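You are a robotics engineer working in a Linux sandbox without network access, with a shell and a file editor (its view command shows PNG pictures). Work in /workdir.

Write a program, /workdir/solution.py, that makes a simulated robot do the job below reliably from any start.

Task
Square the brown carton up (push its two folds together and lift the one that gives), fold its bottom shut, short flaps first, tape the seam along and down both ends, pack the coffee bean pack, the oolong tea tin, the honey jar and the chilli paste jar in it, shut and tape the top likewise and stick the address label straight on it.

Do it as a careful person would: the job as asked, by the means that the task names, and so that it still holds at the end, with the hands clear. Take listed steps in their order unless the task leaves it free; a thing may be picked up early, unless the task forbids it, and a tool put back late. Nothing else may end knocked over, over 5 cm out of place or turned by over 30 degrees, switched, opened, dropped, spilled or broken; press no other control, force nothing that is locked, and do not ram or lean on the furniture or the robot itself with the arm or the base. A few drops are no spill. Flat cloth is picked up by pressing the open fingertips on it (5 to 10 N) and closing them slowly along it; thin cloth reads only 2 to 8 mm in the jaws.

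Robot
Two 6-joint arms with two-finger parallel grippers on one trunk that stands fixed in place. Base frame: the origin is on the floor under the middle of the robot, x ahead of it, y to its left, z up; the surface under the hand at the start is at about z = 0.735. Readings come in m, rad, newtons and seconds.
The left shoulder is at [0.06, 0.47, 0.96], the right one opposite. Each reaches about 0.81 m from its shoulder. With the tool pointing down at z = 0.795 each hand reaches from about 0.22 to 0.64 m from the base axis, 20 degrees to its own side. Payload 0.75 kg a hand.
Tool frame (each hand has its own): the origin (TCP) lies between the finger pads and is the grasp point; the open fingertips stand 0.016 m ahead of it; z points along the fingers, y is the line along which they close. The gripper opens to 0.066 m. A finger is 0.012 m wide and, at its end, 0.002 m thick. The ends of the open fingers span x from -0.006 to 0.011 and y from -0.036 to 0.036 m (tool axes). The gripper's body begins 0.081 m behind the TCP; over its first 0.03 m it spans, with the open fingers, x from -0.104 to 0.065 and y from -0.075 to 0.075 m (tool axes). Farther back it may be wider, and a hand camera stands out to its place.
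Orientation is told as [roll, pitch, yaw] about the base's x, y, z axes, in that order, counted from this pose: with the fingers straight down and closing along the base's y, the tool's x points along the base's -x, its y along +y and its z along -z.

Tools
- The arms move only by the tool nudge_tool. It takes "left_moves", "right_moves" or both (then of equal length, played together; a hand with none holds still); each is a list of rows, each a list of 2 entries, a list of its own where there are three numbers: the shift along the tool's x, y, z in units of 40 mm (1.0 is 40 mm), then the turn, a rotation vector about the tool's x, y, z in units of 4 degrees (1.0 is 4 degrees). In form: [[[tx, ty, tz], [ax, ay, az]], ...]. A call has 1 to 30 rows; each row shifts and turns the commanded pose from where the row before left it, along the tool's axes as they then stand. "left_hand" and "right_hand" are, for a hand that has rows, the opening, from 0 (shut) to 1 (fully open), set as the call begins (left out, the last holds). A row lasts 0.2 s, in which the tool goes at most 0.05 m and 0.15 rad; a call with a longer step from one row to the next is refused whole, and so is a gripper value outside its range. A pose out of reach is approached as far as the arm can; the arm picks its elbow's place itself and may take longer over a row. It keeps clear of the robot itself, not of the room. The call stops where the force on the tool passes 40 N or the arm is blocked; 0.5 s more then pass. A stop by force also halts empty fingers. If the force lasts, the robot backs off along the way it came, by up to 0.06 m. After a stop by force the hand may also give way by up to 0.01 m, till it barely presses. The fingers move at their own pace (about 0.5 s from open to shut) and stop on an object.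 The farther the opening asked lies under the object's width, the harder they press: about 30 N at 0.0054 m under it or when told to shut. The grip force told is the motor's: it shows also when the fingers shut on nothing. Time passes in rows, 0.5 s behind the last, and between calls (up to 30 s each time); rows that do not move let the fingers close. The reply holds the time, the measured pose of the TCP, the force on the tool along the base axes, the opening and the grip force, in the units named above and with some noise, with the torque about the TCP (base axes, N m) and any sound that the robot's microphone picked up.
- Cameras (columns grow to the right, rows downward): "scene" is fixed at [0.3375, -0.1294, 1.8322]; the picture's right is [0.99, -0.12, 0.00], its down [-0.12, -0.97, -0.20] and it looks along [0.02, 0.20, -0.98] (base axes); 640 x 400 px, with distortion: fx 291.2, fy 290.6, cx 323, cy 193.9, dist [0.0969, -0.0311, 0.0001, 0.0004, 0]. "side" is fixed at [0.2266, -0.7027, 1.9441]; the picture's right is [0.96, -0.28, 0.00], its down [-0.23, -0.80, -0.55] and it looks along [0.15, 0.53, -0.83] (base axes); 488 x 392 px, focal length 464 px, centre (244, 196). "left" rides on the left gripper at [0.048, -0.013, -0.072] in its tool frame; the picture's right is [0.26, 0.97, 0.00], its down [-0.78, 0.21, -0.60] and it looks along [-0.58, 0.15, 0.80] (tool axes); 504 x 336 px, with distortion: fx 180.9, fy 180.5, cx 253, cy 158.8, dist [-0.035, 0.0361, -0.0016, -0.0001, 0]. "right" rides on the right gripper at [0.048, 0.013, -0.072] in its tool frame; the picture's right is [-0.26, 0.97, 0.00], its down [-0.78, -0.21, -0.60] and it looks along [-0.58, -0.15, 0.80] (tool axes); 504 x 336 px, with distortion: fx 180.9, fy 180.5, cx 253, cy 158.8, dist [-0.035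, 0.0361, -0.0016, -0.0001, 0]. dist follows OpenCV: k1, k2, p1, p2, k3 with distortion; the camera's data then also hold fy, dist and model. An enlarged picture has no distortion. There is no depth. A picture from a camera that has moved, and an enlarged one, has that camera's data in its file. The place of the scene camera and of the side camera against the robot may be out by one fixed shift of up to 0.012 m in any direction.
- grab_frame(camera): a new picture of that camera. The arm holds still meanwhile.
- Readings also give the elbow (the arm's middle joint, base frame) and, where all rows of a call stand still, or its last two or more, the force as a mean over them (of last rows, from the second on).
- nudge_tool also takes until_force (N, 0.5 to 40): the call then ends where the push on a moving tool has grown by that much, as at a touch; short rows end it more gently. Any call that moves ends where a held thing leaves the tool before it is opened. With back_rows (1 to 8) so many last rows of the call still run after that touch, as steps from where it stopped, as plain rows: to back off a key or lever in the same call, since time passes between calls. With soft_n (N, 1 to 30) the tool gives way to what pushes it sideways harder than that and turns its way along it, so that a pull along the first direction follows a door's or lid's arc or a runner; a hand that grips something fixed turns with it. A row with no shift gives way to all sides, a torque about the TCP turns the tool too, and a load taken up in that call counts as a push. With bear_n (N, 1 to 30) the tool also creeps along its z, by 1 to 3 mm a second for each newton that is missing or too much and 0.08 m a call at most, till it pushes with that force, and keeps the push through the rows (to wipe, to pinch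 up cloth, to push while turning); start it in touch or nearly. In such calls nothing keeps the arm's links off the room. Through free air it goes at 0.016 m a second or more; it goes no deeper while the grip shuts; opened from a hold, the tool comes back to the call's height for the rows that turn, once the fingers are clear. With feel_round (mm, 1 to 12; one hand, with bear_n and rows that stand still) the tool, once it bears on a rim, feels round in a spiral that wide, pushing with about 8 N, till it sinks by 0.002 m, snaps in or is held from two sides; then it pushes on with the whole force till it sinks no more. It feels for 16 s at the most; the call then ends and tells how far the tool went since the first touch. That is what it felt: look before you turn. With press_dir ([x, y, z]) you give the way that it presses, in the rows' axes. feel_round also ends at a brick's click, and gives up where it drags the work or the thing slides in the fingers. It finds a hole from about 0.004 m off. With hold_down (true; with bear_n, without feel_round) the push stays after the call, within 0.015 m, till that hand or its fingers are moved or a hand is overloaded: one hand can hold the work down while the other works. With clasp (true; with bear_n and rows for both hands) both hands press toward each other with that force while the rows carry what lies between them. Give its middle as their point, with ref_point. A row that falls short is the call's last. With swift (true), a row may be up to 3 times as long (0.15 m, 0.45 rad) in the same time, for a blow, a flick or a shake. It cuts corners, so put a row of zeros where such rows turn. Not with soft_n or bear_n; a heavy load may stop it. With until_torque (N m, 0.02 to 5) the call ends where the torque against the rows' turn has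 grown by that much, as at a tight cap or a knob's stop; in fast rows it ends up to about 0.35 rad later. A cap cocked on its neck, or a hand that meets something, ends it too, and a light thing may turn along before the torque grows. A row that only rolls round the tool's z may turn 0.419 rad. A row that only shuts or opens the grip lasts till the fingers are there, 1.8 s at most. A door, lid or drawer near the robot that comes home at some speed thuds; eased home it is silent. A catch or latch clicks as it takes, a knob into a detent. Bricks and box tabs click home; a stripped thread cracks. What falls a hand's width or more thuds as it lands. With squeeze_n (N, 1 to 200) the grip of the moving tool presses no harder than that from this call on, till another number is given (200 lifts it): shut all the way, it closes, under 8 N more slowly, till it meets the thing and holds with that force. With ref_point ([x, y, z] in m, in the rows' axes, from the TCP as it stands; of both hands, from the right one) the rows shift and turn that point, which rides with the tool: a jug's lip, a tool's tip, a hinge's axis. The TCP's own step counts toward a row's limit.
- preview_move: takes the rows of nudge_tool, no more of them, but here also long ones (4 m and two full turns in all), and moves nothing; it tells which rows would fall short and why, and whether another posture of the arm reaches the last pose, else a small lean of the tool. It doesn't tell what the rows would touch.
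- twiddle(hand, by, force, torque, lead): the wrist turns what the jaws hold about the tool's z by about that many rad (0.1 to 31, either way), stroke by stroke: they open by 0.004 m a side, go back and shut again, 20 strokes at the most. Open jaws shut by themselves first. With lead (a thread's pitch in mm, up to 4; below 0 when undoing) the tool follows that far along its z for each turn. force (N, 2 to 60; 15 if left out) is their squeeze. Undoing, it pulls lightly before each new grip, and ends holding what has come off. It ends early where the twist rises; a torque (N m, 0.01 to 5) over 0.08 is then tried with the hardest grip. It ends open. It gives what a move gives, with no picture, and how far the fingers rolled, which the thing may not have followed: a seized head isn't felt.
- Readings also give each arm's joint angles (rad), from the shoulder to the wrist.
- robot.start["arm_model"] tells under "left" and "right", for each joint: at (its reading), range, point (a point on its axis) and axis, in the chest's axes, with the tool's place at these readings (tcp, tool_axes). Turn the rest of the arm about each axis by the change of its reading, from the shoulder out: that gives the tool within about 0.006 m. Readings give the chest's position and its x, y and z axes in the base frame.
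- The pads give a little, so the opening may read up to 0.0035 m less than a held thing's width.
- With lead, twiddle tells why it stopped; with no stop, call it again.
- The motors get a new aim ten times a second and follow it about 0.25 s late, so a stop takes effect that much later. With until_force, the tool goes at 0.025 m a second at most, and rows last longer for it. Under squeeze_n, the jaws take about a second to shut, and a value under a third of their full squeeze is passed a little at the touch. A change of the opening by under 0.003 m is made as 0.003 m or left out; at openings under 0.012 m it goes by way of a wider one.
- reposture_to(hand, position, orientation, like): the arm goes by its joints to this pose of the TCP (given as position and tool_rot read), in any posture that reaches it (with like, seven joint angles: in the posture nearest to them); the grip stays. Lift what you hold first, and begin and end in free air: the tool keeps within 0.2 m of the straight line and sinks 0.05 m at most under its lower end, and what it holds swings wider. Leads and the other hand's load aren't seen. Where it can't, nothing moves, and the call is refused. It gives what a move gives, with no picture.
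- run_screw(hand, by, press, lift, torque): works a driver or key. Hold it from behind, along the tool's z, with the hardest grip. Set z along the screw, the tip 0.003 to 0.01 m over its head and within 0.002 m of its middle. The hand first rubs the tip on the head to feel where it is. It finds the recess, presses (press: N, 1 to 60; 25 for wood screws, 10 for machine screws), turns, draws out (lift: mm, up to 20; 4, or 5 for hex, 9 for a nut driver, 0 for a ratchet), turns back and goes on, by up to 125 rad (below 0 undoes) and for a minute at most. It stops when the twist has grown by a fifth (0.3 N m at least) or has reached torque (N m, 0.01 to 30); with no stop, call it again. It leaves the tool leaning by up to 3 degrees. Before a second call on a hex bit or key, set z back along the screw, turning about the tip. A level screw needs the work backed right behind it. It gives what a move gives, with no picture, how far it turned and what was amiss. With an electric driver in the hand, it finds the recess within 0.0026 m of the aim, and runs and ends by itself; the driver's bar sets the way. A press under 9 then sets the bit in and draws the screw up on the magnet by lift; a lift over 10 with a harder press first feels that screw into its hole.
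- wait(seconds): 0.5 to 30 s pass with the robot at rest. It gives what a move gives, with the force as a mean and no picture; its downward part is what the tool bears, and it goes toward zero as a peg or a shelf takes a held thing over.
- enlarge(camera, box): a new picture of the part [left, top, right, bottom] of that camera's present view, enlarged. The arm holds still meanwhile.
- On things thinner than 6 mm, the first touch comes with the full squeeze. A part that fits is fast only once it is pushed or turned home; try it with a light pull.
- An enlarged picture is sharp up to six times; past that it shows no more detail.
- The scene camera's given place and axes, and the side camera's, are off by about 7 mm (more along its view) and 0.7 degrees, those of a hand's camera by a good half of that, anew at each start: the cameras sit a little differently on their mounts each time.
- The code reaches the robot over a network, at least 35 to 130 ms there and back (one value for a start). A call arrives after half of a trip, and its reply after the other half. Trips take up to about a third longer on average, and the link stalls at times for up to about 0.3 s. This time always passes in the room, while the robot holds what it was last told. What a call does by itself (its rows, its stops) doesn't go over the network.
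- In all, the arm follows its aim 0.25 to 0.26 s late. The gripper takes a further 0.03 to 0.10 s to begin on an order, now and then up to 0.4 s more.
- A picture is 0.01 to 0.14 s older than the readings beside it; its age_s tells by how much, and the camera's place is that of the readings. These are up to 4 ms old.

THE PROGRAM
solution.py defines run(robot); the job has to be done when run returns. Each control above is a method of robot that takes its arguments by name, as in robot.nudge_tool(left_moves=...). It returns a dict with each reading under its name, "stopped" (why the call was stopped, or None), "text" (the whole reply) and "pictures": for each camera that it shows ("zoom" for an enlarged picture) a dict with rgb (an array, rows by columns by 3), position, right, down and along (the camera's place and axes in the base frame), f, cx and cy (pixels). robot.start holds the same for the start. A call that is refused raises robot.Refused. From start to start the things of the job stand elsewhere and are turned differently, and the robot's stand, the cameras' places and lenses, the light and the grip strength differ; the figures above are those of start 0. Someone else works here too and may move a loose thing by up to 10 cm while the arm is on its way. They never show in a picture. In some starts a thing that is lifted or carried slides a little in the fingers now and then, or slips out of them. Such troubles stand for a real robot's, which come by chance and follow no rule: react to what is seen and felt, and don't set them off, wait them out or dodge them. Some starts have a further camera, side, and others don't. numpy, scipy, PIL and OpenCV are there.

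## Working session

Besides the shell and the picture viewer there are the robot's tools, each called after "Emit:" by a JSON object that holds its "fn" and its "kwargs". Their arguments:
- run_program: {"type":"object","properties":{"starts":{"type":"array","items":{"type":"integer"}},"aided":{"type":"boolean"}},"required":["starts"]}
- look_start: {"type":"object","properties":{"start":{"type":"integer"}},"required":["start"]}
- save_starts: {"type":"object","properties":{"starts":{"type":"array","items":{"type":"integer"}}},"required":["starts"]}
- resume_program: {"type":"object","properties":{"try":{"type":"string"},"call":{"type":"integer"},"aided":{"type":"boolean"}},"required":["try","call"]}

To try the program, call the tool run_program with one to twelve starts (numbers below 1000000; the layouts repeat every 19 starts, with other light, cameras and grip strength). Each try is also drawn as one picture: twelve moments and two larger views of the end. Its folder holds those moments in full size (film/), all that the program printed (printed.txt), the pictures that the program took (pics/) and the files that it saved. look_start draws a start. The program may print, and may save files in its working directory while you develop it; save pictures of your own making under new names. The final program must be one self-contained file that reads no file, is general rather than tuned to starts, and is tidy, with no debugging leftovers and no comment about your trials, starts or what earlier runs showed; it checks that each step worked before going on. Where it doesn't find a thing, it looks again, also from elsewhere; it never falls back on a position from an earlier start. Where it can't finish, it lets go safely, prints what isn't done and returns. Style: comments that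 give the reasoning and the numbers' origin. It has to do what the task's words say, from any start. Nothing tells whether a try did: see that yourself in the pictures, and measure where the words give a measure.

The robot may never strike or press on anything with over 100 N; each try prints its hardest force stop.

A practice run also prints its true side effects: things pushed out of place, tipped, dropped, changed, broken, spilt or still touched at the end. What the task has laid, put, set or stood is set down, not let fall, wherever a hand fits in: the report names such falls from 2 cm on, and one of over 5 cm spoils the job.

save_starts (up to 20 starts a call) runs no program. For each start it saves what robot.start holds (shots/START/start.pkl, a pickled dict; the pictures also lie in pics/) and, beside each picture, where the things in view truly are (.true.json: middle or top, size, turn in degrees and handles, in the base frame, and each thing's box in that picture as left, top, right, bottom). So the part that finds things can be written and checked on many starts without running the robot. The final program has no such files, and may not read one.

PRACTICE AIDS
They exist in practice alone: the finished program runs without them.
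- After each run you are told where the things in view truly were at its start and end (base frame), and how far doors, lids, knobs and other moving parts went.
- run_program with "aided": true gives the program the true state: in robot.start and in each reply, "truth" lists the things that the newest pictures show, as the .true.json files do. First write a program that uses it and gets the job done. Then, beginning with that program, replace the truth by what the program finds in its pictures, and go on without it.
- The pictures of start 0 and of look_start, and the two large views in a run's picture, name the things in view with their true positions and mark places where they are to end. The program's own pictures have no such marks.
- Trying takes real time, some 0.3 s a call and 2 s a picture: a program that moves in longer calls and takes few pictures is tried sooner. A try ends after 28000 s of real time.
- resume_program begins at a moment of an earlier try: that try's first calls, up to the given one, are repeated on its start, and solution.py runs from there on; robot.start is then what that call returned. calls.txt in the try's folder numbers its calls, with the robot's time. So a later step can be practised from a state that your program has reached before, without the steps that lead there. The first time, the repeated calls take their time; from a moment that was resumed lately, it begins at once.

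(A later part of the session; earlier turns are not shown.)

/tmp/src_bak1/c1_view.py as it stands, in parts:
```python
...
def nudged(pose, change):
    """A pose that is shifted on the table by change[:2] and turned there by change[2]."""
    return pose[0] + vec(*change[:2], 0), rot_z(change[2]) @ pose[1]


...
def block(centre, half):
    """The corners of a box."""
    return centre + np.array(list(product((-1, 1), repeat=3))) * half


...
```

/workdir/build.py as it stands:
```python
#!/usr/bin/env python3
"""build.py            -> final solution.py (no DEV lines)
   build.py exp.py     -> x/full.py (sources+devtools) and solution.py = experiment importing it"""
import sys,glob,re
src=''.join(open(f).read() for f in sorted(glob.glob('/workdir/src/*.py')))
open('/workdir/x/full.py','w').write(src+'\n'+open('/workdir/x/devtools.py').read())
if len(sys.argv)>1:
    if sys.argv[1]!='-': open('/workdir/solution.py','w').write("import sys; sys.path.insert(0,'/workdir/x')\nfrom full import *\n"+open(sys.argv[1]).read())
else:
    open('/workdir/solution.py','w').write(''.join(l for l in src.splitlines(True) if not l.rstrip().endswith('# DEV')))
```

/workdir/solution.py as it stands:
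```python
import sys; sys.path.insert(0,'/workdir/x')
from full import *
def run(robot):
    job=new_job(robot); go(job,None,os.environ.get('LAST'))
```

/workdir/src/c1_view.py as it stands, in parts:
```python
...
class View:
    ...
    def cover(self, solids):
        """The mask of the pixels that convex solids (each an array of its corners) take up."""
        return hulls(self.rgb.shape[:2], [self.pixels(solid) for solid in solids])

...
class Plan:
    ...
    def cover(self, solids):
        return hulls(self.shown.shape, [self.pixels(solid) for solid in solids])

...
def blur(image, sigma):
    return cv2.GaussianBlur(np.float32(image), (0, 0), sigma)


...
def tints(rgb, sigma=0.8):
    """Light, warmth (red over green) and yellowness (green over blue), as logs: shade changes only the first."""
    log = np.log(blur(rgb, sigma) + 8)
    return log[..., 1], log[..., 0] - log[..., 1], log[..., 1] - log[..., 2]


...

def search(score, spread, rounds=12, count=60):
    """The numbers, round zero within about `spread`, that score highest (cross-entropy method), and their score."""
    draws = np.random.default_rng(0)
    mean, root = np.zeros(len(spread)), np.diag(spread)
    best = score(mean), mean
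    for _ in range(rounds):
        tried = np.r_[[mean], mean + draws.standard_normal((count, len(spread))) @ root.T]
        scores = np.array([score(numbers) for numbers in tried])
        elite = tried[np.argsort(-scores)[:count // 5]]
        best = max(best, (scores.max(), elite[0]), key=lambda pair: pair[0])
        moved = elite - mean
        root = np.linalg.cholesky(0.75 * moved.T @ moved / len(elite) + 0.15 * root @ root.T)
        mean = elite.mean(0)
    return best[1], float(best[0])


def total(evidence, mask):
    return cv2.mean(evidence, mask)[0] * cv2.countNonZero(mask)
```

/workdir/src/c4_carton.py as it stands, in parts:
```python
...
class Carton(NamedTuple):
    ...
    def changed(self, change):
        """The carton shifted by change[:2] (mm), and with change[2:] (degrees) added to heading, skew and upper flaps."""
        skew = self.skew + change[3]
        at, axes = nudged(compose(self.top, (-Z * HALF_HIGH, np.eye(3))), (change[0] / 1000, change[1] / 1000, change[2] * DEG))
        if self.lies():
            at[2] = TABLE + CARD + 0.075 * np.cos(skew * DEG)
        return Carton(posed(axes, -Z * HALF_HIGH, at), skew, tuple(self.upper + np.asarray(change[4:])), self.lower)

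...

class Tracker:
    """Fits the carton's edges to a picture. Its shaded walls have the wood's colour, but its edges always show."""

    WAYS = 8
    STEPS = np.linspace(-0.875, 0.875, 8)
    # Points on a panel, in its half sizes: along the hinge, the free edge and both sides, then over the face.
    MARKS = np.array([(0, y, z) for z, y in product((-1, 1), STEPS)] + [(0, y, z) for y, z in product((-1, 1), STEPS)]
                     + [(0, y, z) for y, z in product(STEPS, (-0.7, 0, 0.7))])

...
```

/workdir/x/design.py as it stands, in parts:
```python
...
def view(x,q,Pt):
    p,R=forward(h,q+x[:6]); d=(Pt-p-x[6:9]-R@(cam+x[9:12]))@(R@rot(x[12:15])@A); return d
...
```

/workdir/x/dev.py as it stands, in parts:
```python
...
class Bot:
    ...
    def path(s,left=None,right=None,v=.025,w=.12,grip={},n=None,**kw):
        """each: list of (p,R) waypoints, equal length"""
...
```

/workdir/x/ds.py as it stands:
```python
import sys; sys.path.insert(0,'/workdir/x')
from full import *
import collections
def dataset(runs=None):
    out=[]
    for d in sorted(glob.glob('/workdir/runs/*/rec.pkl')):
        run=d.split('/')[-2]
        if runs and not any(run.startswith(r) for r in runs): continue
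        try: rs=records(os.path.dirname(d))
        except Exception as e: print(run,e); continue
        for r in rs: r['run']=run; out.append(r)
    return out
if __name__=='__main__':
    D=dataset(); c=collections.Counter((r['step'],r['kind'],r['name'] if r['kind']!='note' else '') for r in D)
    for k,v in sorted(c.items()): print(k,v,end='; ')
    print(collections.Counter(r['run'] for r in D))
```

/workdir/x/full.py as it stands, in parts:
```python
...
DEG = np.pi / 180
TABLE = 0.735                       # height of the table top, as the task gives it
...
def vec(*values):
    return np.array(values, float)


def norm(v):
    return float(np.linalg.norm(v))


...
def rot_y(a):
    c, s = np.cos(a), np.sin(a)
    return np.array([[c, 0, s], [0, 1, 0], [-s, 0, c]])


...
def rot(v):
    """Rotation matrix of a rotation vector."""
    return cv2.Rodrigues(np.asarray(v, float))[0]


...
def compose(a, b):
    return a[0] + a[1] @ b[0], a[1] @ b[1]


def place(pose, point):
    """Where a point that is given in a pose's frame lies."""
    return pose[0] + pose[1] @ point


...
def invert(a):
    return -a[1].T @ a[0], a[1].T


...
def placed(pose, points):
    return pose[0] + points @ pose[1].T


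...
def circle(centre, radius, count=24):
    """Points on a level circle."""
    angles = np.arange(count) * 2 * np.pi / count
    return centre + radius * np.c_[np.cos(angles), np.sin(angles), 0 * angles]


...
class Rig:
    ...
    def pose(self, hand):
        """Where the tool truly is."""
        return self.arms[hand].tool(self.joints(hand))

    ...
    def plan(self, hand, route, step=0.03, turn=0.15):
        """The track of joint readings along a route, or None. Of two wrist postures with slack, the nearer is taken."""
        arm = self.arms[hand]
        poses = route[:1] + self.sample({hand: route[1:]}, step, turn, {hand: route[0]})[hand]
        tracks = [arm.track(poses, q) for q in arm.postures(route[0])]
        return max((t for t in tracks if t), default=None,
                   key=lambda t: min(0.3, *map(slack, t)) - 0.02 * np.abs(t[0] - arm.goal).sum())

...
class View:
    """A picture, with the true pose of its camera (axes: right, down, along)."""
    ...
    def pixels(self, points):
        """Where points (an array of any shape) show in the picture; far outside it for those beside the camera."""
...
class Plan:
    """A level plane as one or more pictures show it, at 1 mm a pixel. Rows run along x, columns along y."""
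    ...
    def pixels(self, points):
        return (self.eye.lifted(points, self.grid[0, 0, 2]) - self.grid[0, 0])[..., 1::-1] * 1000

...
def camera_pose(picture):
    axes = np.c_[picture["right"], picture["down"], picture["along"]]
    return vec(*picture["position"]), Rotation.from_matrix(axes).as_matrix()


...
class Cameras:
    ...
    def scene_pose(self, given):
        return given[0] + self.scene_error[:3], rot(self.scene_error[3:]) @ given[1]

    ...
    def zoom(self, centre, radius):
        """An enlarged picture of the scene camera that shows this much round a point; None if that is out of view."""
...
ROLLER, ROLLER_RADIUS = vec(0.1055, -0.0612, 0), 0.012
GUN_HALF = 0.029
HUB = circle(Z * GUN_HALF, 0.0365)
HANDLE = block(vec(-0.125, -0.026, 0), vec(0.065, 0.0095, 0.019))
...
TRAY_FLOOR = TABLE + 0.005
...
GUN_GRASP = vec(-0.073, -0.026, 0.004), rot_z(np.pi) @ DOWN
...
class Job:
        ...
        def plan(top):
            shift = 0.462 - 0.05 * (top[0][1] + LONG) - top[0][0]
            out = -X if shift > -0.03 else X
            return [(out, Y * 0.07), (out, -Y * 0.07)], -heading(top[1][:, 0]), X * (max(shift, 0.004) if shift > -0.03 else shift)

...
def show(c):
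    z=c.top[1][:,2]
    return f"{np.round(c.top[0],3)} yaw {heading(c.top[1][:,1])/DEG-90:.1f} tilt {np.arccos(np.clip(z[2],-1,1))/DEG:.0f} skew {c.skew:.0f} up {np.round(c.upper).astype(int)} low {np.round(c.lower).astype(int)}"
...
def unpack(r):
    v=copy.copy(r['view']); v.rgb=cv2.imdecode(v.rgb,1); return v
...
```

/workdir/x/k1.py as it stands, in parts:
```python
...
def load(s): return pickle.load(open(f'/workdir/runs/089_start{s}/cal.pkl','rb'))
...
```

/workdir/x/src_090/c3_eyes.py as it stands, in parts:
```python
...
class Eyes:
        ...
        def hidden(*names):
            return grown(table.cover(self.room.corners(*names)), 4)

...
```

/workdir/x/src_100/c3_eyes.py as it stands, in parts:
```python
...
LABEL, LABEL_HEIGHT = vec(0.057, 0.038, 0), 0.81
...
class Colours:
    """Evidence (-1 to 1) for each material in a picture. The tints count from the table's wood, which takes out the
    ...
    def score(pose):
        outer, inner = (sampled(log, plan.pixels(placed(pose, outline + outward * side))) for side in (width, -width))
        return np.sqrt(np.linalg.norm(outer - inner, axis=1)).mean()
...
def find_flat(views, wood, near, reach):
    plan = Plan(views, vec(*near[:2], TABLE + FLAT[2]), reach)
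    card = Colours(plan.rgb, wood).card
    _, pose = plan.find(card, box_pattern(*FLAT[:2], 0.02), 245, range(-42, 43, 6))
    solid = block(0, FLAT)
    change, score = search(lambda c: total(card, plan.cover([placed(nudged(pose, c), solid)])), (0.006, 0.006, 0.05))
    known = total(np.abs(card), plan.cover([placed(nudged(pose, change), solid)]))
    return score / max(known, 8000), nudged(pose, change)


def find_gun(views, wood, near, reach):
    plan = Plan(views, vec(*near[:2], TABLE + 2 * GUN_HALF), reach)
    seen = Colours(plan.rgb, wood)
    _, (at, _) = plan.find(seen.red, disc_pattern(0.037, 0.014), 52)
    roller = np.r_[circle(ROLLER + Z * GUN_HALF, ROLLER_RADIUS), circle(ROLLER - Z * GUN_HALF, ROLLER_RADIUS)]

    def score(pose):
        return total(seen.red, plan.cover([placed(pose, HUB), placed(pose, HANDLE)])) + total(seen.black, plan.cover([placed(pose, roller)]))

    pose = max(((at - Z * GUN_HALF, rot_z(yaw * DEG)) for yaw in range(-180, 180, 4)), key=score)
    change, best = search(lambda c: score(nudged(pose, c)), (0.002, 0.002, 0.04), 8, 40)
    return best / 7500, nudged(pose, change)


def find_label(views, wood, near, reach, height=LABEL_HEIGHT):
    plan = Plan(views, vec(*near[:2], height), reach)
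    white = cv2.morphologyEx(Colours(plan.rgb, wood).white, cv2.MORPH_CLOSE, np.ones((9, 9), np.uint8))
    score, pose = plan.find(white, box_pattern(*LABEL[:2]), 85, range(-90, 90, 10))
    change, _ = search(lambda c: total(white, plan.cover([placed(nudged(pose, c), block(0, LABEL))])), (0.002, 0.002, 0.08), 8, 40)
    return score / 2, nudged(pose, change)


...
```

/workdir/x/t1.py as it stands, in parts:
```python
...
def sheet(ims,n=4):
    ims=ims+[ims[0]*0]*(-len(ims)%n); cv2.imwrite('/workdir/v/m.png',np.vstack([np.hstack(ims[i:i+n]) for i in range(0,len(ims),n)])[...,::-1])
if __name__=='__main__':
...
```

```bash
cd /workdir && cat > x/k30.py <<'E'
import sys; sys.path.insert(0,'/workdir/x')
from ds import *
D=[r for r in dataset() if r['kind'] in('gun','hand')]
print(collections.Counter((r['run'],r['kind'],r['name'][:4]) for r in D))
G=[r for r in D if r['kind']=='gun' and r['w']['right']>.01]
ph=lambda r:np.arctan2(r['grasp'][1][0,2],-r['grasp'][1][2,2])/DEG
G.sort(key=ph); pick=[G[i] for i in np.linspace(0,len(G)-1,6).astype(int)]
H=[r for r in D if r['kind']=='hand']; seen=set()
for r in H[::-1]:
    if r['name'] not in seen: seen.add(r['name']); pick.append(r)
ims=[]
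for r in pick:
    v=unpack(r); im=v.rgb.copy()
    if r['kind']=='gun':
        g=compose(r['tools']['right'],invert(r['grasp']))
        for s in(HUB,HANDLE,circle(-Z*GUN_HALF,.0365),circle(Z*GUN_HALF,.054),circle(ROLLER+Z*GUN_HALF,.012)):
            for x,y in v.pixels(placed(g,s)): cv2.circle(im,(int(x),int(y)),2,(0,255,0),-1)
    cv2.putText(im,f"{r['run']} {r['name'][:6]} {ph(r) if r['kind']=='gun' else 0:.0f}",(3,14),0,.5,(255,255,0),1); ims.append(cv2.resize(im,(420,280)))
ims+=[ims[0]*0]*(-len(ims)%3); cv2.imwrite('/workdir/v/m.png',np.vstack([np.hstack(ims[i:i+3]) for i in range(0,len(ims),3)])[...,::-1])
E
./build.py - && python3 x/k30.py
```

```text
Counter({('100_start3', 'gun', 'gun'): 9, ('100_start6', 'gun', 'gun'): 8, ('091_start3', 'gun', 'gun'): 5, ('100_start0', 'gun', 'gun'): 4, ('100_start9', 'gun', 'gun'): 4, ('100_start3', 'hand', 'gun'): 3, ('091_start3', 'hand', 'gun'): 2, ('100_start16', 'gun', 'gun'): 2, ('100_start6', 'hand', 'gun'): 2, ('100_start0', 'hand', 'gun'): 1, ('100_start1', 'hand', 'gun'): 1, ('100_start1', 'gun', 'gun'): 1, ('100_start16', 'hand', 'gun'): 1, ('100_start3', 'hand', 'coff'): 1, ('100_start3', 'hand', 'chil'): 1, ('100_start3', 'hand', 'hone'): 1, ('100_start3', 'hand', 'oolo'): 1, ('100_start7', 'hand', 'gun'): 1, ('100_start7', 'gun', 'gun'): 1, ('100_start9', 'hand', 'gun'): 1})
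```

View /workdir/v/m.png

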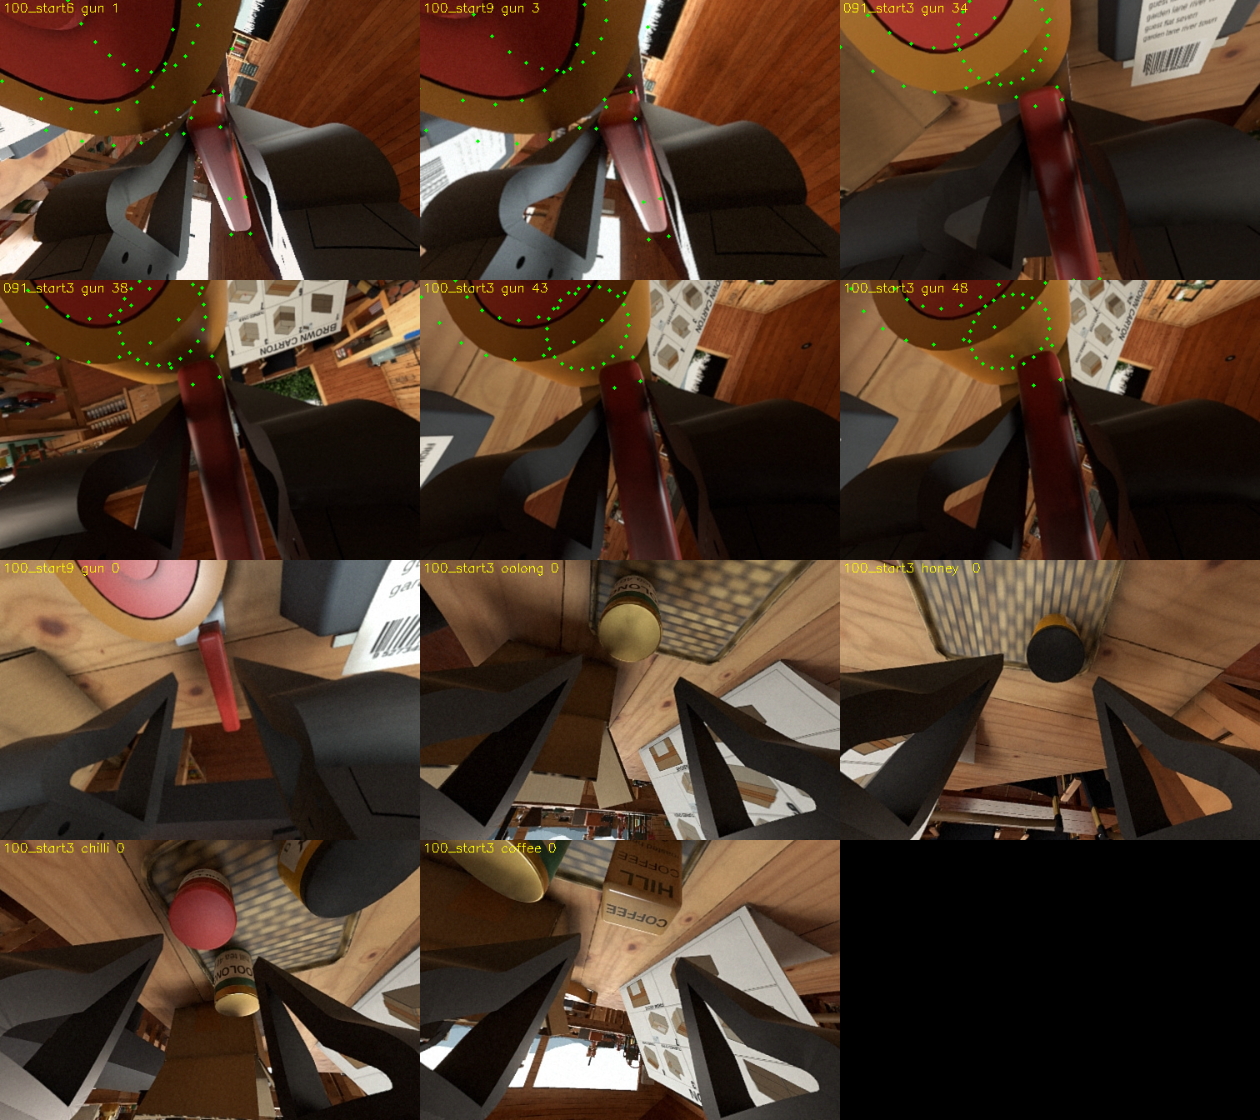

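```bash
cd /workdir && cat > x/k31.py <<'E'
import sys; sys.path.insert(0,'/workdir/x')
from ds import *
last={}
for r in dataset(sys.argv[1:]):
    for n,t in r['T'].items():
        if 'flap' in n or 'wall' in n or 'carton' in n or 'centre' not in t: continue
        k=(r['run'],n)
        if k in last and norm(vec(*t['centre'])-last[k][0])>.012 and not (n=='red tape gun' and (r['load'] or r['kind']=='gun' or last[k][3])) and t['centre'][2]<.83 and not r['step'].startswith(n[:4]): print(r['run'],n,np.round((vec(*t['centre'])-last[k][0])*1000),'between',last[k][1:3],(r['step'],r['n'],r['kind']))
        last[k]=vec(*t['centre']),r['step'],r['n'],r['load'] or r['kind']=='gun'
E
python3 x/k31.py | head -20; grep -c . runs/100_start2/calls.txt; grep -il "someone\|moved by" runs/100_start*/*.txt; grep "MOVED" runs/09*/log.txt runs/100*/log.txt | cut -c1-100
```

```text
094_start6 red tape gun [  6. -12.   0.] between ('square', 80) ('square', 93, 'note')
097_start3 coffee bean pack [ 12. 107.   0.] between ('square', 92) ('square', 94, 'note')
097_start3 oolong tea tin [ 11. 126.   0.] between ('square', 92) ('square', 94, 'note')
097_start3 honey jar [ 30. 108.   0.] between ('square', 92) ('square', 94, 'note')
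097_start3 chilli paste jar [ 29. 127.   0.] between ('square', 92) ('square', 94, 'note')
097_start6 coffee bean pack [ 8. 48.  0.] between ('square', 117) ('square', 119, 'note')
097_start6 oolong tea tin [ 2. 72.  0.] between ('square', 117) ('square', 119, 'note')
097_start6 honey jar [33. 54.  0.] between ('square', 117) ('square', 119, 'note')
097_start6 chilli paste jar [26. 78.  0.] between ('square', 117) ('square', 119, 'note')
098_start2 red tape gun [-14. -45.   0.] between ('square', 26) ('square', 43, 'moved')
099_start2 red tape gun [-13. -47.   0.] between ('square', 26) ('square', 41, 'moved')
100_start2 red tape gun [-13. -45.   0.] between ('square', 26) ('square', 42, 'moved')
100_start3 coffee bean pack [-8. 13.  0.] between ('tape2', 554) ('tape2', 558, 'look')
100_start3 oolong tea tin [ 3. 17.  0.] between ('tape2', 554) ('tape2', 558, 'look')
100_start3 honey jar [-1. 15.  0.] between ('tape2', 554) ('tape2', 558, 'look')
100_start3 chilli paste jar [-4. 14.  0.] between ('tape2', 554) ('tape2', 558, 'look')
100_start3 coffee bean pack [21. -0.  0.] between ('tape2', 565) ('tape2', 569, 'look')
100_start3 oolong tea tin [25.  0.  0.] between ('tape2', 565) ('tape2', 569, 'look')
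100_start3 honey jar [23. -0.  0.] between ('tape2', 565) ('tape2', 569, 'look')
100_start3 chilli paste jar [22.  0.  0.] between ('tape2', 565) ('tape2', 569, 'look')
261
runs/093_start0/log.txt:   !! MOVED carton [0.013 0.009]
runs/093_start0/log.txt:   !! MOVED carton [0.013 0.007]
runs/093_start10/log.txt:   !! MOVED carton [0.013 0.017]
runs/093_start10/log.txt:   !! MOVED carton [0.013 0.016]
runs/093_start10/log.txt:   !! MOVED carton [0.013 0.015]
runs/093_start13/log.txt:   !! MOVED carton [0.012 0.017]
runs/093_start13/log.txt:   !! MOVED carton [0.013 0.019]
runs/093_start13/log.txt:   !! MOVED carton [0.013 0.016]
runs/093_start13/log.txt:   !! MOVED carton [0.012 0.018]
runs/093_start16/log.txt:   !! MOVED carton [0.012 0.007]
runs/093_start9/log.txt:   !! MOVED carton [0.012 0.007]
runs/093_start9/log.txt:   !! MOVED carton [0.013 0.009]
runs/093_start9/log.txt:   !! MOVED carton [0.013 0.008]
runs/093_start9/log.txt:   !! MOVED carton [0.014 0.006]
runs/093_start9/log.txt:   !! MOVED carton [0.014 0.009]
runs/094_start13/log.txt:   !! MOVED carton [0.025 0.008]
runs/094_start13/log.txt:   !! MOVED carton [0.024 0.008]
runs/094_start13/log.txt:   !! MOVED carton [0.024 0.006]
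runs/094_start13/log.txt:   !! MOVED carton [0.024 0.007]
runs/094_start13/log.txt:   !! MOVED carton [0.024 0.008]
runs/094_start13/log.txt:   !! MOVED carton [0.025 0.005]
runs/094_start3/log.txt:   !! MOVED carton [0.024 0.014]
runs/094_start3/log.txt:   !! MOVED carton [0.022 0.013]
runs/094_start3/log.txt:   !! MOVED carton [0.025 0.014]
runs/094_start3/log.txt:   !! MOVED carton [0.024 0.015]
runs/094_start3/log.txt:   !! MOVED carton [0.022 0.016]
runs/094_start9/log.txt:   !! MOVED carton [0.025 0.007]
runs/094_start9/log.txt:   !! MOVED carton [0.024 0.007]
runs/094_start9/log.txt:   !! MOVED carton [0.023 0.009]
runs/094_start9/log.txt:   !! MOVED carton [0.023 0.01 ]
runs/094_start9/log.txt:   !! MOVED carton [0.024 0.01 ]
runs/096_start9/log.txt:   !! MOVED carton [0.071 0.01 ]
runs/097_start0/log.txt:   !! MOVED carton [0.076 0.012]
runs/097_start16/log.txt:   !! MOVED carton [0.074 0.011]
runs/097_start3/log.txt:   !! MOVED carton [0.075 0.011]
runs/097_start6/log.txt:   !! MOVED carton [0.075 0.013]
runs/098_start0/log.txt:   !! MOVED carton [0.015 0.011]
runs/098_start0/log.txt:   !! MOVED carton [0.014 0.007]
runs/098_start2/log.txt:   !! MOVED carton [0.012 0.01 ]
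runs/098_start2/log.txt:   !! MOVED carton [0.013 0.008]
runs/098_start3/log.txt:   !! MOVED carton [0.026 0.005]
runs/098_start6/log.txt:   !! MOVED carton [0.012 0.01 ]
runs/098_start6/log.txt:   !! MOVED carton [0.019 0.003]
runs/099_start6/log.txt:   !! MOVED carton [0.013 0.011]
runs/099_start6/log.txt:   !! MOVED carton [0.012 0.011]
runs/099_start6/log.txt:   !! MOVED carton [0.012 0.011]
runs/100_start3/log.txt:   !! MOVED carton [0.025 0.227]
```

```bash
cd /workdir && sed -n '/STEP square/,$p' runs/100_start2/log.txt | head -14 | cut -c1-200; sed -n 27,44p runs/100_start2/calls.txt | cut -c1-110; cat > x/k32.py <<'E'
import sys; sys.path.insert(0,'/workdir/x')
from ds import *
R=dataset(['100_start2'])
ims=[cv2.resize(unpack(r).rgb,(480,300)) for r in R[:2]+[r for r in R if r['name']=='gun'][:1]]
print([(r['n'],r['kind'],r['T'].get('red tape gun',{}).get('centre'),r['T'].get('red tape gun',{}).get('yaw')) for r in R[:3]])
cv2.imwrite('/workdir/v/m.png',np.hstack(ims)[...,::-1])
E
python3 x/k32.py
```

```text
STEP square
   LOOK carton 0.98 [ 0.4087 -0.0015  0.74  ] moved [0. 0. 0.] err [ 0.1 -0.7  0. ]
   LOOK carton 0.98 [ 0.4088 -0.0015  0.74  ] moved [ 0. -0.  0.] err [ 0.2 -0.8  0.1]
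   FIT [-0.0135]
   SLIDE [-45. -40.   0.] -18 [0.012]
   LOOK carton 0.98 [ 0.4087 -0.0019  0.74  ] moved [-0. -0.  0.] err [ 0.1 -1.1 -0.1]
   CHOICE slide the flat carton 1.0 (82, (-1, -1))
   CHOICE park 1.0 0.8
   CHOICE park 1.0 0.8
   LOOK carton 0.98 [ 0.3869 -0.03    0.74  ] moved [23. 12.  0.] err [-1.   0.7  0.1]
   FIT [0.0061]
   SLIDE [0. 0. 0.] -15 [0.012]
   LOOK carton 0.98 [ 0.3871 -0.0303  0.74  ] moved [ 0. -0.  0.] err [-0.8  0.4  0.1]
   CHOICE slide the flat carton 1.0 (82, (-1, -1))
27 29.3 s nudge_tool
28 30.3 s nudge_tool
29 31.5 s nudge_tool
30 36.4 s nudge_tool
31 37.8 s nudge_tool
32 42.6 s nudge_tool
33 47.0 s nudge_tool
34 47.0 s enlarge
35 47.1 s grab_frame
36 47.2 s enlarge
37 48.5 s enlarge
38 48.6 s grab_frame
39 48.7 s enlarge
40 54.1 s nudge_tool
41 58.5 s nudge_tool
42 58.6 s enlarge
43 59.6 s nudge_tool
44 60.6 s nudge_tool
[(16, 'look', None, None), (19, 'look', None, None), (22, 'look', None, None)]
```

View /workdir/v/m.png

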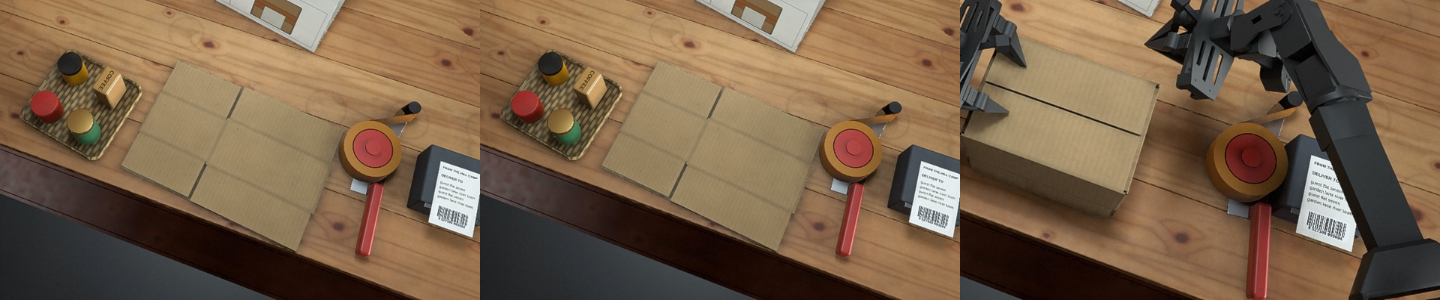

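```bash
cd /workdir && python3 - <<'E'
import re
s=open('src/c4_carton.py').read()
i=s.index('class Tracker:')
s=s[:i]+'''class Tracker(Edges):
    """Fits the carton's edges to a picture. Its shaded walls have the wood's colour, but its edges always show."""

    STEPS = np.linspace(-0.875, 0.875, 8)
    # Points on a panel, in its half sizes: along the hinge, the free edge and both sides, then over the face.
    MARKS = np.array([(0, y, z) for z, y in product((-1, 1), STEPS)] + [(0, y, z) for y, z in product((-1, 1), STEPS)]
                     + [(0, y, z) for y, z in product(STEPS, (-0.7, 0, 0.7))])

    def __init__(self, view, hidden, wood):
        super().__init__(view, hidden)
        card = blur(Colours(view.rgb, wood).card, 2) * self.open
        self.fine, self.coarse = np.r_[self.fine, [card]], np.r_[self.coarse, [card]]

    def marks(self, carton):
        """The pixels of all panels' points."""
        return self.view.pixels(np.array([placed(pose, self.MARKS * half) for pose, half, _ in carton.boxes()]))

    def model(self, carton):
        """For the points of all panels: their pixels, the layer of evidence that they count in, and their weights."""
        boxes, eye = carton.boxes(), self.view.pose[0]
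        points = np.array([placed(pose, self.MARKS * half) for pose, half, _ in boxes])
        pixels, shown = self.view.pixels(points), points[..., 2] > TABLE - 0.003
        for (at, axes), half, _ in boxes:
            own, seer = (points - at) @ axes, (eye - at) @ axes
            crossing = own + (seer - own) * (own[..., :1] / (own[..., :1] - seer[0] + 1e-9))
            shown &= ~((own[..., 0] * np.sign(seer[0]) < -0.003) & (np.abs(crossing[..., 1:]) < half[1:] + 0.001).all(-1))
        ways, lengths = self.courses(pixels[:, :32].reshape(12, 4, 8, 2))
        # A hinge shows the more the farther its flap is bent, and it is the flap's to count. Two walls share a corner.
        lengths[:, 0] *= np.r_[np.zeros(4), np.minimum(np.abs(np.r_[carton.upper, carton.lower]) / 40, 1)][:, None]
        lengths[:4, 1:] *= vec(0, 0.5, 0.5)[:, None]
        # Card that faces upward has a colour of its own; a level flap counts as much as 150 pixels of edge.
        level = np.array([pose[1][2, 0] ** 2 * half[1] * half[2] * 1500 for pose, half, _ in boxes])
        weights = np.c_[lengths.reshape(12, 32), np.repeat(level[:, None], 24, 1)] * shown
        return pixels, np.c_[ways.reshape(12, 32), np.full((12, 24), self.WAYS)], weights

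    def linear(self, carton, layers, count):
        """A score for arrays of small changes to the first `count` of a carton's numbers."""
        pixels, ways, weights = self.model(carton)
        used = weights > 0
        slopes = np.array([(self.marks(carton.changed(change)) - pixels)[used] for change in np.eye(8)[:count]])
        return lambda changes: self.read(layers, pixels[used] + np.tensordot(changes, slopes, 1), ways[used]) @ weights[used]

    def refined(self, carton, spread, layers):
        change, best = search(self.linear(carton, layers, len(spread)), spread)
        return best, carton.changed(np.r_[change, np.zeros(8 - len(spread))])

    def with_flaps(self, carton, within):
        """The carton with each upper flap at the angle that fits best, up to `within` degrees from its own."""
        changes, fits = np.arange(-within, within + 1, 4), []
        for change in changes:
            pixels, ways, weights = self.model(carton.changed(np.r_[0, 0, 0, 0, [change] * 4]))
            fits.append((self.read(self.fine, pixels, ways) * weights)[4:8].sum(1) - 0.3 * abs(change))
        return carton.changed(np.r_[0, 0, 0, 0, changes[np.argmax(fits, axis=0)]])

    def quality(self, carton):
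        """The mean evidence along the carton's edges in sight: 0.16 to 0.4 where it truly is, 0 at a chance place."""
        pixels, ways, weights = (part[:, :32] for part in self.model(carton))
        in_sight = (self.read(self.open[None], pixels, 0) * weights).sum()
        return float((self.read(self.fine, pixels, ways) * weights).sum() / max(in_sight, weights.sum() / 4))

    def fit(self, guess, reach, turn, skews=(0,), flaps=0):
        """(quality, carton): the best fit up to `reach` mm and `turn` degrees from the guess."""
        shifts = np.array(list(product(range(-reach, reach + 1, 4), repeat=2)))
        found = []
        for yaw, skew in product(range(-turn, turn + 1, 3), skews):
            carton = guess.changed(vec(0, 0, yaw, skew, 0, 0, 0, 0))
            scores = self.linear(carton, self.coarse, 2)(shifts)
            found.append((scores.max(), carton.changed(np.r_[shifts[scores.argmax()], np.zeros(6)])))
        fits = []
        for _, carton in sorted(found, key=lambda pair: -pair[0])[:3]:
            carton = self.refined(carton, (3, 3, 1.5, 3), self.coarse)[1]
            if flaps:
                carton = self.with_flaps(carton, flaps)
            fits.append(self.refined(carton, (1.5, 1.5, 0.7, 1.5) + (2,) * 4 * bool(flaps), self.fine))
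        carton = max(fits, key=lambda pair: pair[0])[1]
        return self.quality(carton), carton
'''
open('src/c4_carton.py','w').write(s)
s=open('src/c1_view.py').read()
i=s.index('def search(score'); j=s.index('def total(')
s=s[:i]+'''def search(scores, spread, rounds=7, count=200):
    """The numbers, round zero within about `spread`, that score highest, and their score (cross-entropy method).

    `scores` takes an array with one set of numbers in each row."""
    draws = np.random.default_rng(0)
    mean, root = np.zeros(len(spread)), np.diag(spread)
    for _ in range(rounds):
        tried = mean + draws.standard_normal((count, len(spread))) @ root.T
        moved = tried[np.argsort(-scores(tried))[:max(count // 8, 8)]] - mean
        root = np.linalg.cholesky(0.7 * moved.T @ moved / len(moved) + 0.15 * root @ root.T)
        mean = mean + moved.mean(0)
    return mean, float(scores(mean[None])[0])


def polished(pose, score, spread):
    """(score, pose): the best pose on the table within about `spread` (m, m, rad) of the given one."""
    change, best = search(lambda changes: np.array([score(nudged(pose, c)) for c in changes]), spread, 10, 50)
    return best, nudged(pose, change)


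'''+s[j:]+'''

class Edges:
    """How clearly a picture shows an edge at each pixel, for each of eight directions; 0 on average and where hidden."""

    WAYS = 8

    def __init__(self, view, hidden):
        self.view = view
        light, warm, yellow = tints(view.rgb)
        image = blur(np.dstack([light, 4 * warm, 1.5 * yellow]), 1)
        slopes = [cv2.Sobel(image, -1, *order) / 8 for order in ((1, 0), (0, 1))]
        self.open = np.float32(1 - hidden)
        self.open[[0, -1]] = self.open[:, [0, -1]] = 0
        edges = []
        y, x = np.mgrid[-7:8, -7:8]
        for angle in np.arange(self.WAYS) * np.pi / self.WAYS:
            # The slope across a line adds up along it, while grain and print cancel.
            c, s = np.cos(angle), np.sin(angle)
            line = np.exp(-(x * c + y * s) ** 2 / 32 - (y * c - x * s) ** 2 / 0.5)
            across = cv2.filter2D(np.float32(c * slopes[1] - s * slopes[0]), -1, line / line.sum())
            strength = np.sqrt((across * across).sum(-1))
            edges.append(strength / (strength + 0.03))
        self.fine = np.array([(edge - blur(edge, 8)) * self.open for edge in edges])
        wide = [blur(cv2.dilate(edge, np.ones((3, 3))), 1.5) for edge in edges]
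        self.coarse = np.array([(edge - blur(edge, 8)) * self.open for edge in wide])

    def courses(self, pixels):
        """For points along lines (the last axis but one): the lines' directions there, and the lengths between them."""
        sides = np.gradient(pixels, axis=-2)
        ways = np.round(np.arctan2(sides[..., 1], sides[..., 0]) / np.pi * self.WAYS).astype(int) % self.WAYS
        return ways, np.minimum(np.linalg.norm(sides, axis=-1), 50)

    @staticmethod
    def read(layers, pixels, ways):
        column, row = (np.clip(np.int32(pixels[..., i] + 0.5), 0, layers.shape[2 - i] - 1) for i in (0, 1))
        return layers[ways, row, column]

    def along(self, layers, lines):
        """The mean evidence along the parts in sight of lines in the room: an array (..., line, point, 3)."""
        pixels = self.view.pixels(lines)
        ways, lengths = self.courses(pixels)
        in_sight = (self.read(self.open[None], pixels, 0) * lengths).sum((-1, -2))
        return (self.read(layers, pixels, ways) * lengths).sum((-1, -2)) / (in_sight + 20)
'''
open('src/c1_view.py','w').write(s)
s=open('src/c3_eyes.py').read()
s=s.replace('''    change, score = search(lambda c: total(card, plan.cover([placed(nudged(pose, c), solid)])), (0.006, 0.006, 0.05))
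    known = total(np.abs(card), plan.cover([placed(nudged(pose, change), solid)]))
    return score / max(known, 8000), nudged(pose, change)
''','''    score, pose = polished(pose, lambda p: total(card, plan.cover([placed(p, solid)])), (0.006, 0.006, 0.05))
    return score / max(total(np.abs(card), plan.cover([placed(pose, solid)])), 8000), pose
''')
s=s.replace('''    change, best = search(lambda c: score(nudged(pose, c)), (0.002, 0.002, 0.04), 8, 40)
    return best / 7500, nudged(pose, change)
''','''    best, pose = polished(pose, score, (0.002, 0.002, 0.04))
    return best / 7500, pose
''')
s=s.replace('''    change, _ = search(lambda c: total(white, plan.cover([placed(nudged(pose, c), block(0, LABEL))])), (0.002, 0.002, 0.08), 8, 40)
    return score / 2, nudged(pose, change)
''','''    return score / 2, polished(pose, lambda p: total(white, plan.cover([placed(p, block(0, LABEL))])), (0.002, 0.002, 0.08))[1]
''')
open('src/c3_eyes.py','w').write(s)
E
cat > x/k33.py <<'E'
import sys; sys.path.insert(0,'/workdir/x')
from ds import *
D=[r for r in dataset() if r['kind']=='gun' and r['w']['right']>.01 and 'red tape gun' in r['T']]
print(len(D)); EG=[]
for r in D:
    v=unpack(r); EG.append((Edges(v,np.zeros(v.rgb.shape[:2])),compose(r['tools']['right'],invert(r['grasp']))))
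def sc(line): return np.mean([e.along(e.fine,placed(g,line)[None]) for e,g in EG])
def arc(r,z,a=100,b=260): t=np.linspace(a,b,40)*DEG; return np.c_[r*np.cos(t),r*np.sin(t),z+0*t]
def peaks(f,A,B,n=5):
    M=np.array([[f(a/1000,b/1000) for b in B] for a in A]); mx=cv2.dilate(M,np.ones((5,5)))
    print([(float(A[i]),float(B[j]),round(float(M[i,j]),2)) for i,j in sorted(zip(*np.nonzero(M==mx)),key=lambda k:-M[k])[:n]])
peaks(lambda r,z:sc(arc(r,z)),np.arange(30,60,.7),np.arange(20,35,1.))
peaks(lambda r,z:sc(arc(r,z,160,240)),np.arange(46,60,1.),np.arange(-32,-18,1.),2)
peaks(lambda v,z:sc(np.linspace((-.07,v,z),(-.13,v,z),20)),np.arange(-40,-12,.7),np.arange(8,24,1.))
peaks(lambda u,z:sc(np.linspace((u,-.031,z),(u,-.021,z),8)),np.arange(-72,-52,1.),np.arange(8,24,1.),3)
E
./build.py - && python3 x/k33.py
```

```text
23
[(36.3, 25.0, 0.21), (52.39999999999998, 24.0, 0.16), (57.29999999999997, 31.0, 0.04), (44.69999999999999, 33.0, 0.04), (30.7, 20.0, 0.03)]
[(53.0, -22.0, 0.05), (52.0, -25.0, 0.05)]
[(-15.4999999999999, 14.0, 0.13), (-14.799999999999898, 11.0, 0.13), (-17.59999999999991, 20.0, 0.12), (-18.299999999999912, 23.0, 0.12), (-18.299999999999912, 13.0, 0.09)]
[(-57.0, 12.0, 0.1), (-61.0, 19.0, 0.1), (-53.0, 23.0, 0.02)]
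```

```bash
cd /workdir && cat > x/k34.py <<'E'
import sys; sys.path.insert(0,'/workdir/x')
from ds import *
D=[r for r in dataset() if r['kind']=='gun' and r['w']['right']>.01 and 'red tape gun' in r['T']]
def arc(r,z,a,b,n=24): t=np.linspace(a,b,n)*DEG; return np.c_[r*np.cos(t),r*np.sin(t),z+0*t]
def seg(a,b): return np.linspace(a,b,24)
L=dict(hub=arc(.0363,.025,110,280),rim=arc(.0524,.024,110,280),low=arc(.0524,-.024,165,205),
  h1=seg((-.066,-.0165,.017),(-.15,-.0165,.017)),h2=seg((-.066,-.0355,.017),(-.15,-.0355,.017)),end=seg((-.0605,-.032,.018),(-.0605,-.02,.018)))
def gun_of(c):  # gun in tool frame
    return invert((GUN_GRASP[0]+vec(c[1],0,c[2]),rot_y(-c[0])@GUN_GRASP[1]@rot(vec(c[3],0,c[4]))))
def fit(r,e,lines):
    tool=r['tools']['right']; pts=lambda c:placed(compose(tool,gun_of(c)),lines)
    cands=[vec(a*DEG,u/1000,z/1000,w*DEG,0) for a in range(-2,60,3) for u in range(-12,7,3) for z in range(-6,7,3) for w in(0,)]
    sc=e.along(e.coarse,np.array([pts(c) for c in cands])); out=[]
    for k in np.argsort(-sc)[:4]:
        c=cands[k]
        for layers,sp in((e.coarse,vec(2*DEG,.002,.002,2*DEG,2*DEG)),(e.fine,vec(1*DEG,.001,.001,DEG,DEG))):
            p=pts(c); sl=np.array([pts(c+d)-p for d in np.diag(sp)])
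            d,s=search(lambda x:e.along(layers,p+np.tensordot(x,sl,1))-PR*(((c+x*sp)[:,3:]/DEG)**2).sum(1),np.ones(5)); c=c+d*sp
        out.append((s,c))
    return max(out,key=lambda o:o[0])
E_=[Edges(unpack(r),np.zeros((336,504))) for r in D]
np.set_printoptions(precision=1); PR=.0003
for keys in sys.argv[1:]:
    lines=np.array([L[k] for k in keys.split(',')]); err=[]; ims=[]; t=time.time()
    for r,e in zip(D,E_):
        s,c=fit(r,e,lines); g=gun_of(c); tg=invert(r['grasp']); ph=np.arctan2(r['grasp'][1][0,2],-r['grasp'][1][2,2])
        err.append([*(tg[1].T@(place(g,ROLLER)-place(tg,ROLLER))*1000),(c[0]-ph)/DEG,s*100,ph/DEG])
        im=e.view.rgb.copy()
        for x,y in e.view.pixels(placed(compose(r['tools']['right'],g),lines)).reshape(-1,2): cv2.circle(im,(int(x),int(y)),1,(0,255,0),-1)
        ims.append(im[:260,40:400])
    err=np.array(err); print(keys,'med',np.median(err,0),'sd',err.std(0),'t %.1f'%((time.time()-t)/len(D)))
print(np.round(err[np.argsort(err[:,-1])]).astype(int).T)
o=np.argsort(err[:,-1]); cv2.imwrite('/workdir/v/m.png',np.hstack([ims[i] for i in o[[0,6,12,-1]]])[...,::-1])
E
OMP_NUM_THREADS=1 python3 x/k34.py hub,rim hub,rim,low hub,rim,low,end hub,rim,low,end,h1,h2
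```

```text
hub,rim med [ 0.9  2.3 -3.   0.7 32.3 37.6] sd [ 1.2  3.1  4.7  0.9  3.8 18.3] t 0.1
hub,rim,low med [ 1.3  3.1 -1.1  0.1 29.7 37.6] sd [ 1.7  3.5  4.4  0.6  3.5 18.3] t 0.1
hub,rim,low,end med [ 1.3  2.7 -1.1  0.2 29.5 37.6] sd [ 1.5  3.2  4.7  0.9  3.5 18.3] t 0.1
hub,rim,low,end,h1,h2 med [ 0.8  2.3  2.3 -0.1 22.3 37.6] sd [ 1.7  3.3  7.9  2.1  1.6 18.3] t 0.2
[[  2  -1  -1   1   0  -1  -1   1   1   2   3   0  -2   1   0   5   1   0   1   4   2   1   0]
 [ -1   3  -2   2   0   2  -3  -1   4   4   7  -1  -3   3   2   7   4   0   7   9   4   3  -2]
 [ -3  -7   5   3   2 -11   5  24   0   3  -2   8  13  -6  -2   9  -8   2  -8   3  -2   3  13]
 [  0   2  -1   0   0   3  -1  -4   0   0  -1  -2  -3   1   1  -5   2  -1   3  -2   1   0  -4]
 [ 22  26  23  22  21  22  25  21  24  24  22  25  21  21  19  22  21  23  24  23  22  24  22]
 [  1   2   2   2   3   3   3   4  34  37  37  38  38  38  38  40  41  43  43  43  43  45  48]]
```

View /workdir/v/m.png

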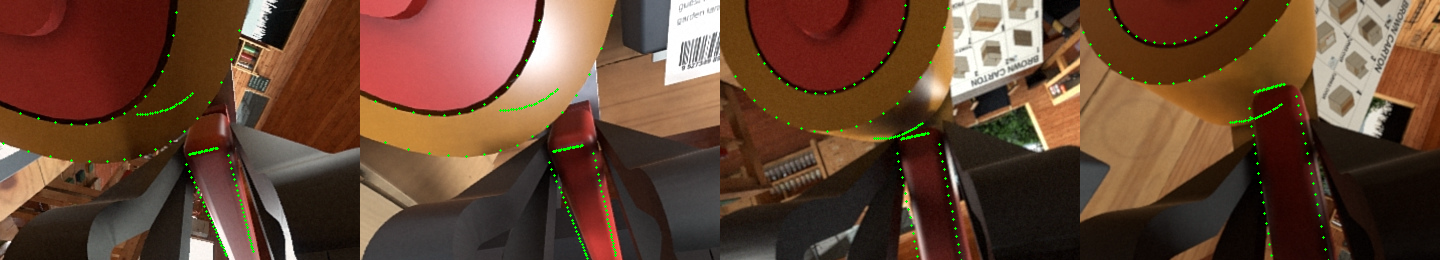

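```bash
cd /workdir && grep -h STOCK runs/100_start*/log.txt | awk '{k=$2; for(i=3;i<=NF;i++) if($i ~ /^[0-9]\.[0-9]+$/){a[k]=a[k]" "$i; break}} END{for(k in a) print k,a[k]}'; grep "STOCK\|FRAME\|CAL" runs/100_start1/log.txt | cut -c1-150; python3 - <<'E'
import json,glob
for t in json.load(open('/workdir/shots/1/pics/000_scene.true.json')):
    if 'flap' not in t['name'] and 'wall' not in t['name']: print(t['name'],t.get('centre'),t.get('yaw'))
E
ls runs/100_start1/ runs/100_start1/pics | head -24 | tr '\n' ' '
```

```text
gun  0.83 0.94 0.85 0.83 0.86 0.87 0.84 0.93
carton  0.98 0.98 0.99 0.98 0.99 0.97 0.98 0.99
oolong  0.67 0.69 0.73 0.74 0.74 0.71 0.69 0.75
coffee  0.85 0.92 0.93 0.87 0.96 1.01 0.96 0.93
label  0.94 0.95 0.94 0.96 0.98 0.91 0.93 0.93
chilli  0.69 0.94 0.8 0.69 0.73 0.71 0.7 0.77
honey  0.9 0.9 0.91 0.91 0.91 0.92 0.88 0.89
   STOCK carton 0.98 [ 0.373  -0.0455  0.74  ] 2.8
   STOCK gun 0.94 [ 0.4633 -0.2849  0.764 ] -0.6
   STOCK label 0.95 [ 0.3914 -0.4541  0.81  ] 0.1
   STOCK coffee bean pack 0.92 [0.574 0.541 0.74 ] 0.0
   STOCK chilli paste jar 0.94 [0.438 0.425 0.74 ] 0.0
   STOCK honey jar 0.9 [0.407 0.341 0.74 ] 0.0
   STOCK oolong tea tin 0.69 [0.353 0.456 0.74 ] 0.0
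FRAME [ 0.3336 -0.0052 -0.0012] res [  -0.    1.    0.   -1. -251. -168.    0.    0.   -0.    0.    1.    1.]
runs/100_start1/: calls.txt ck_carry1.pkl ck_line1.pkl ck_long1.pkl ck_ready.pkl ck_short1.pkl ck_square.pkl ck_up1.pkl film film.png log.txt moves.pkl pics printed.txt rec.pkl solution.py  runs/100_start1/pics: 000_left.json 000_left.png 000_right.json 000_right.png 000_scene.json Traceback (most recent call last):
  File "<stdin>", line 3, in <module>
TypeError: string indices must be integers, not 'str'
```

```bash
cd /workdir && ls runs/100_start1/pics | grep png | head -20 | tr '\n' ' '; python3 - <<'E'
import sys; sys.path.insert(0,'/workdir/x')
from full import *
job,n,fr=pickle.load(open('/workdir/runs/100_start1/ck_ready.pkl','rb')); e=job.eyes
fs=sorted(glob.glob('/workdir/runs/100_start1/pics/*zoom.png')); print(len(fs),e.corner)
vs=[]
for f in fs[:10]:
    d=json.load(open(f[:-3]+'json')); d['rgb']=cv2.imread(f)[...,::-1].copy(); vs.append(View(d,e.cameras.scene_pose(camera_pose(d))))
p=Plan(vs,vec(e.corner[0]+.18,.45,TRAY_FLOOR+.078),(.21,.32)); im=p.rgb.copy(); x,y=p.pixels(e.at['coffee bean pack'][0]+Z*.078); cv2.circle(im,(int(x),int(y)),35,(0,255,0),1)
cv2.imwrite('/workdir/v/m.png',im[...,::-1])
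E
```

```text
000_left.png 000_right.png 000_scene.png 000_side.png 004_zoom.png 005_zoom.png 006_zoom.png 007_zoom.png 008_zoom.png 009_zoom.png 010_zoom.png 011_zoom.png 012_zoom.png 013_zoom.png 014_scene.png 015_zoom.png 016_scene.png 017_zoom.png 018_zoom.png 019_scene.png 59 [0.216 0.544 0.735]
```

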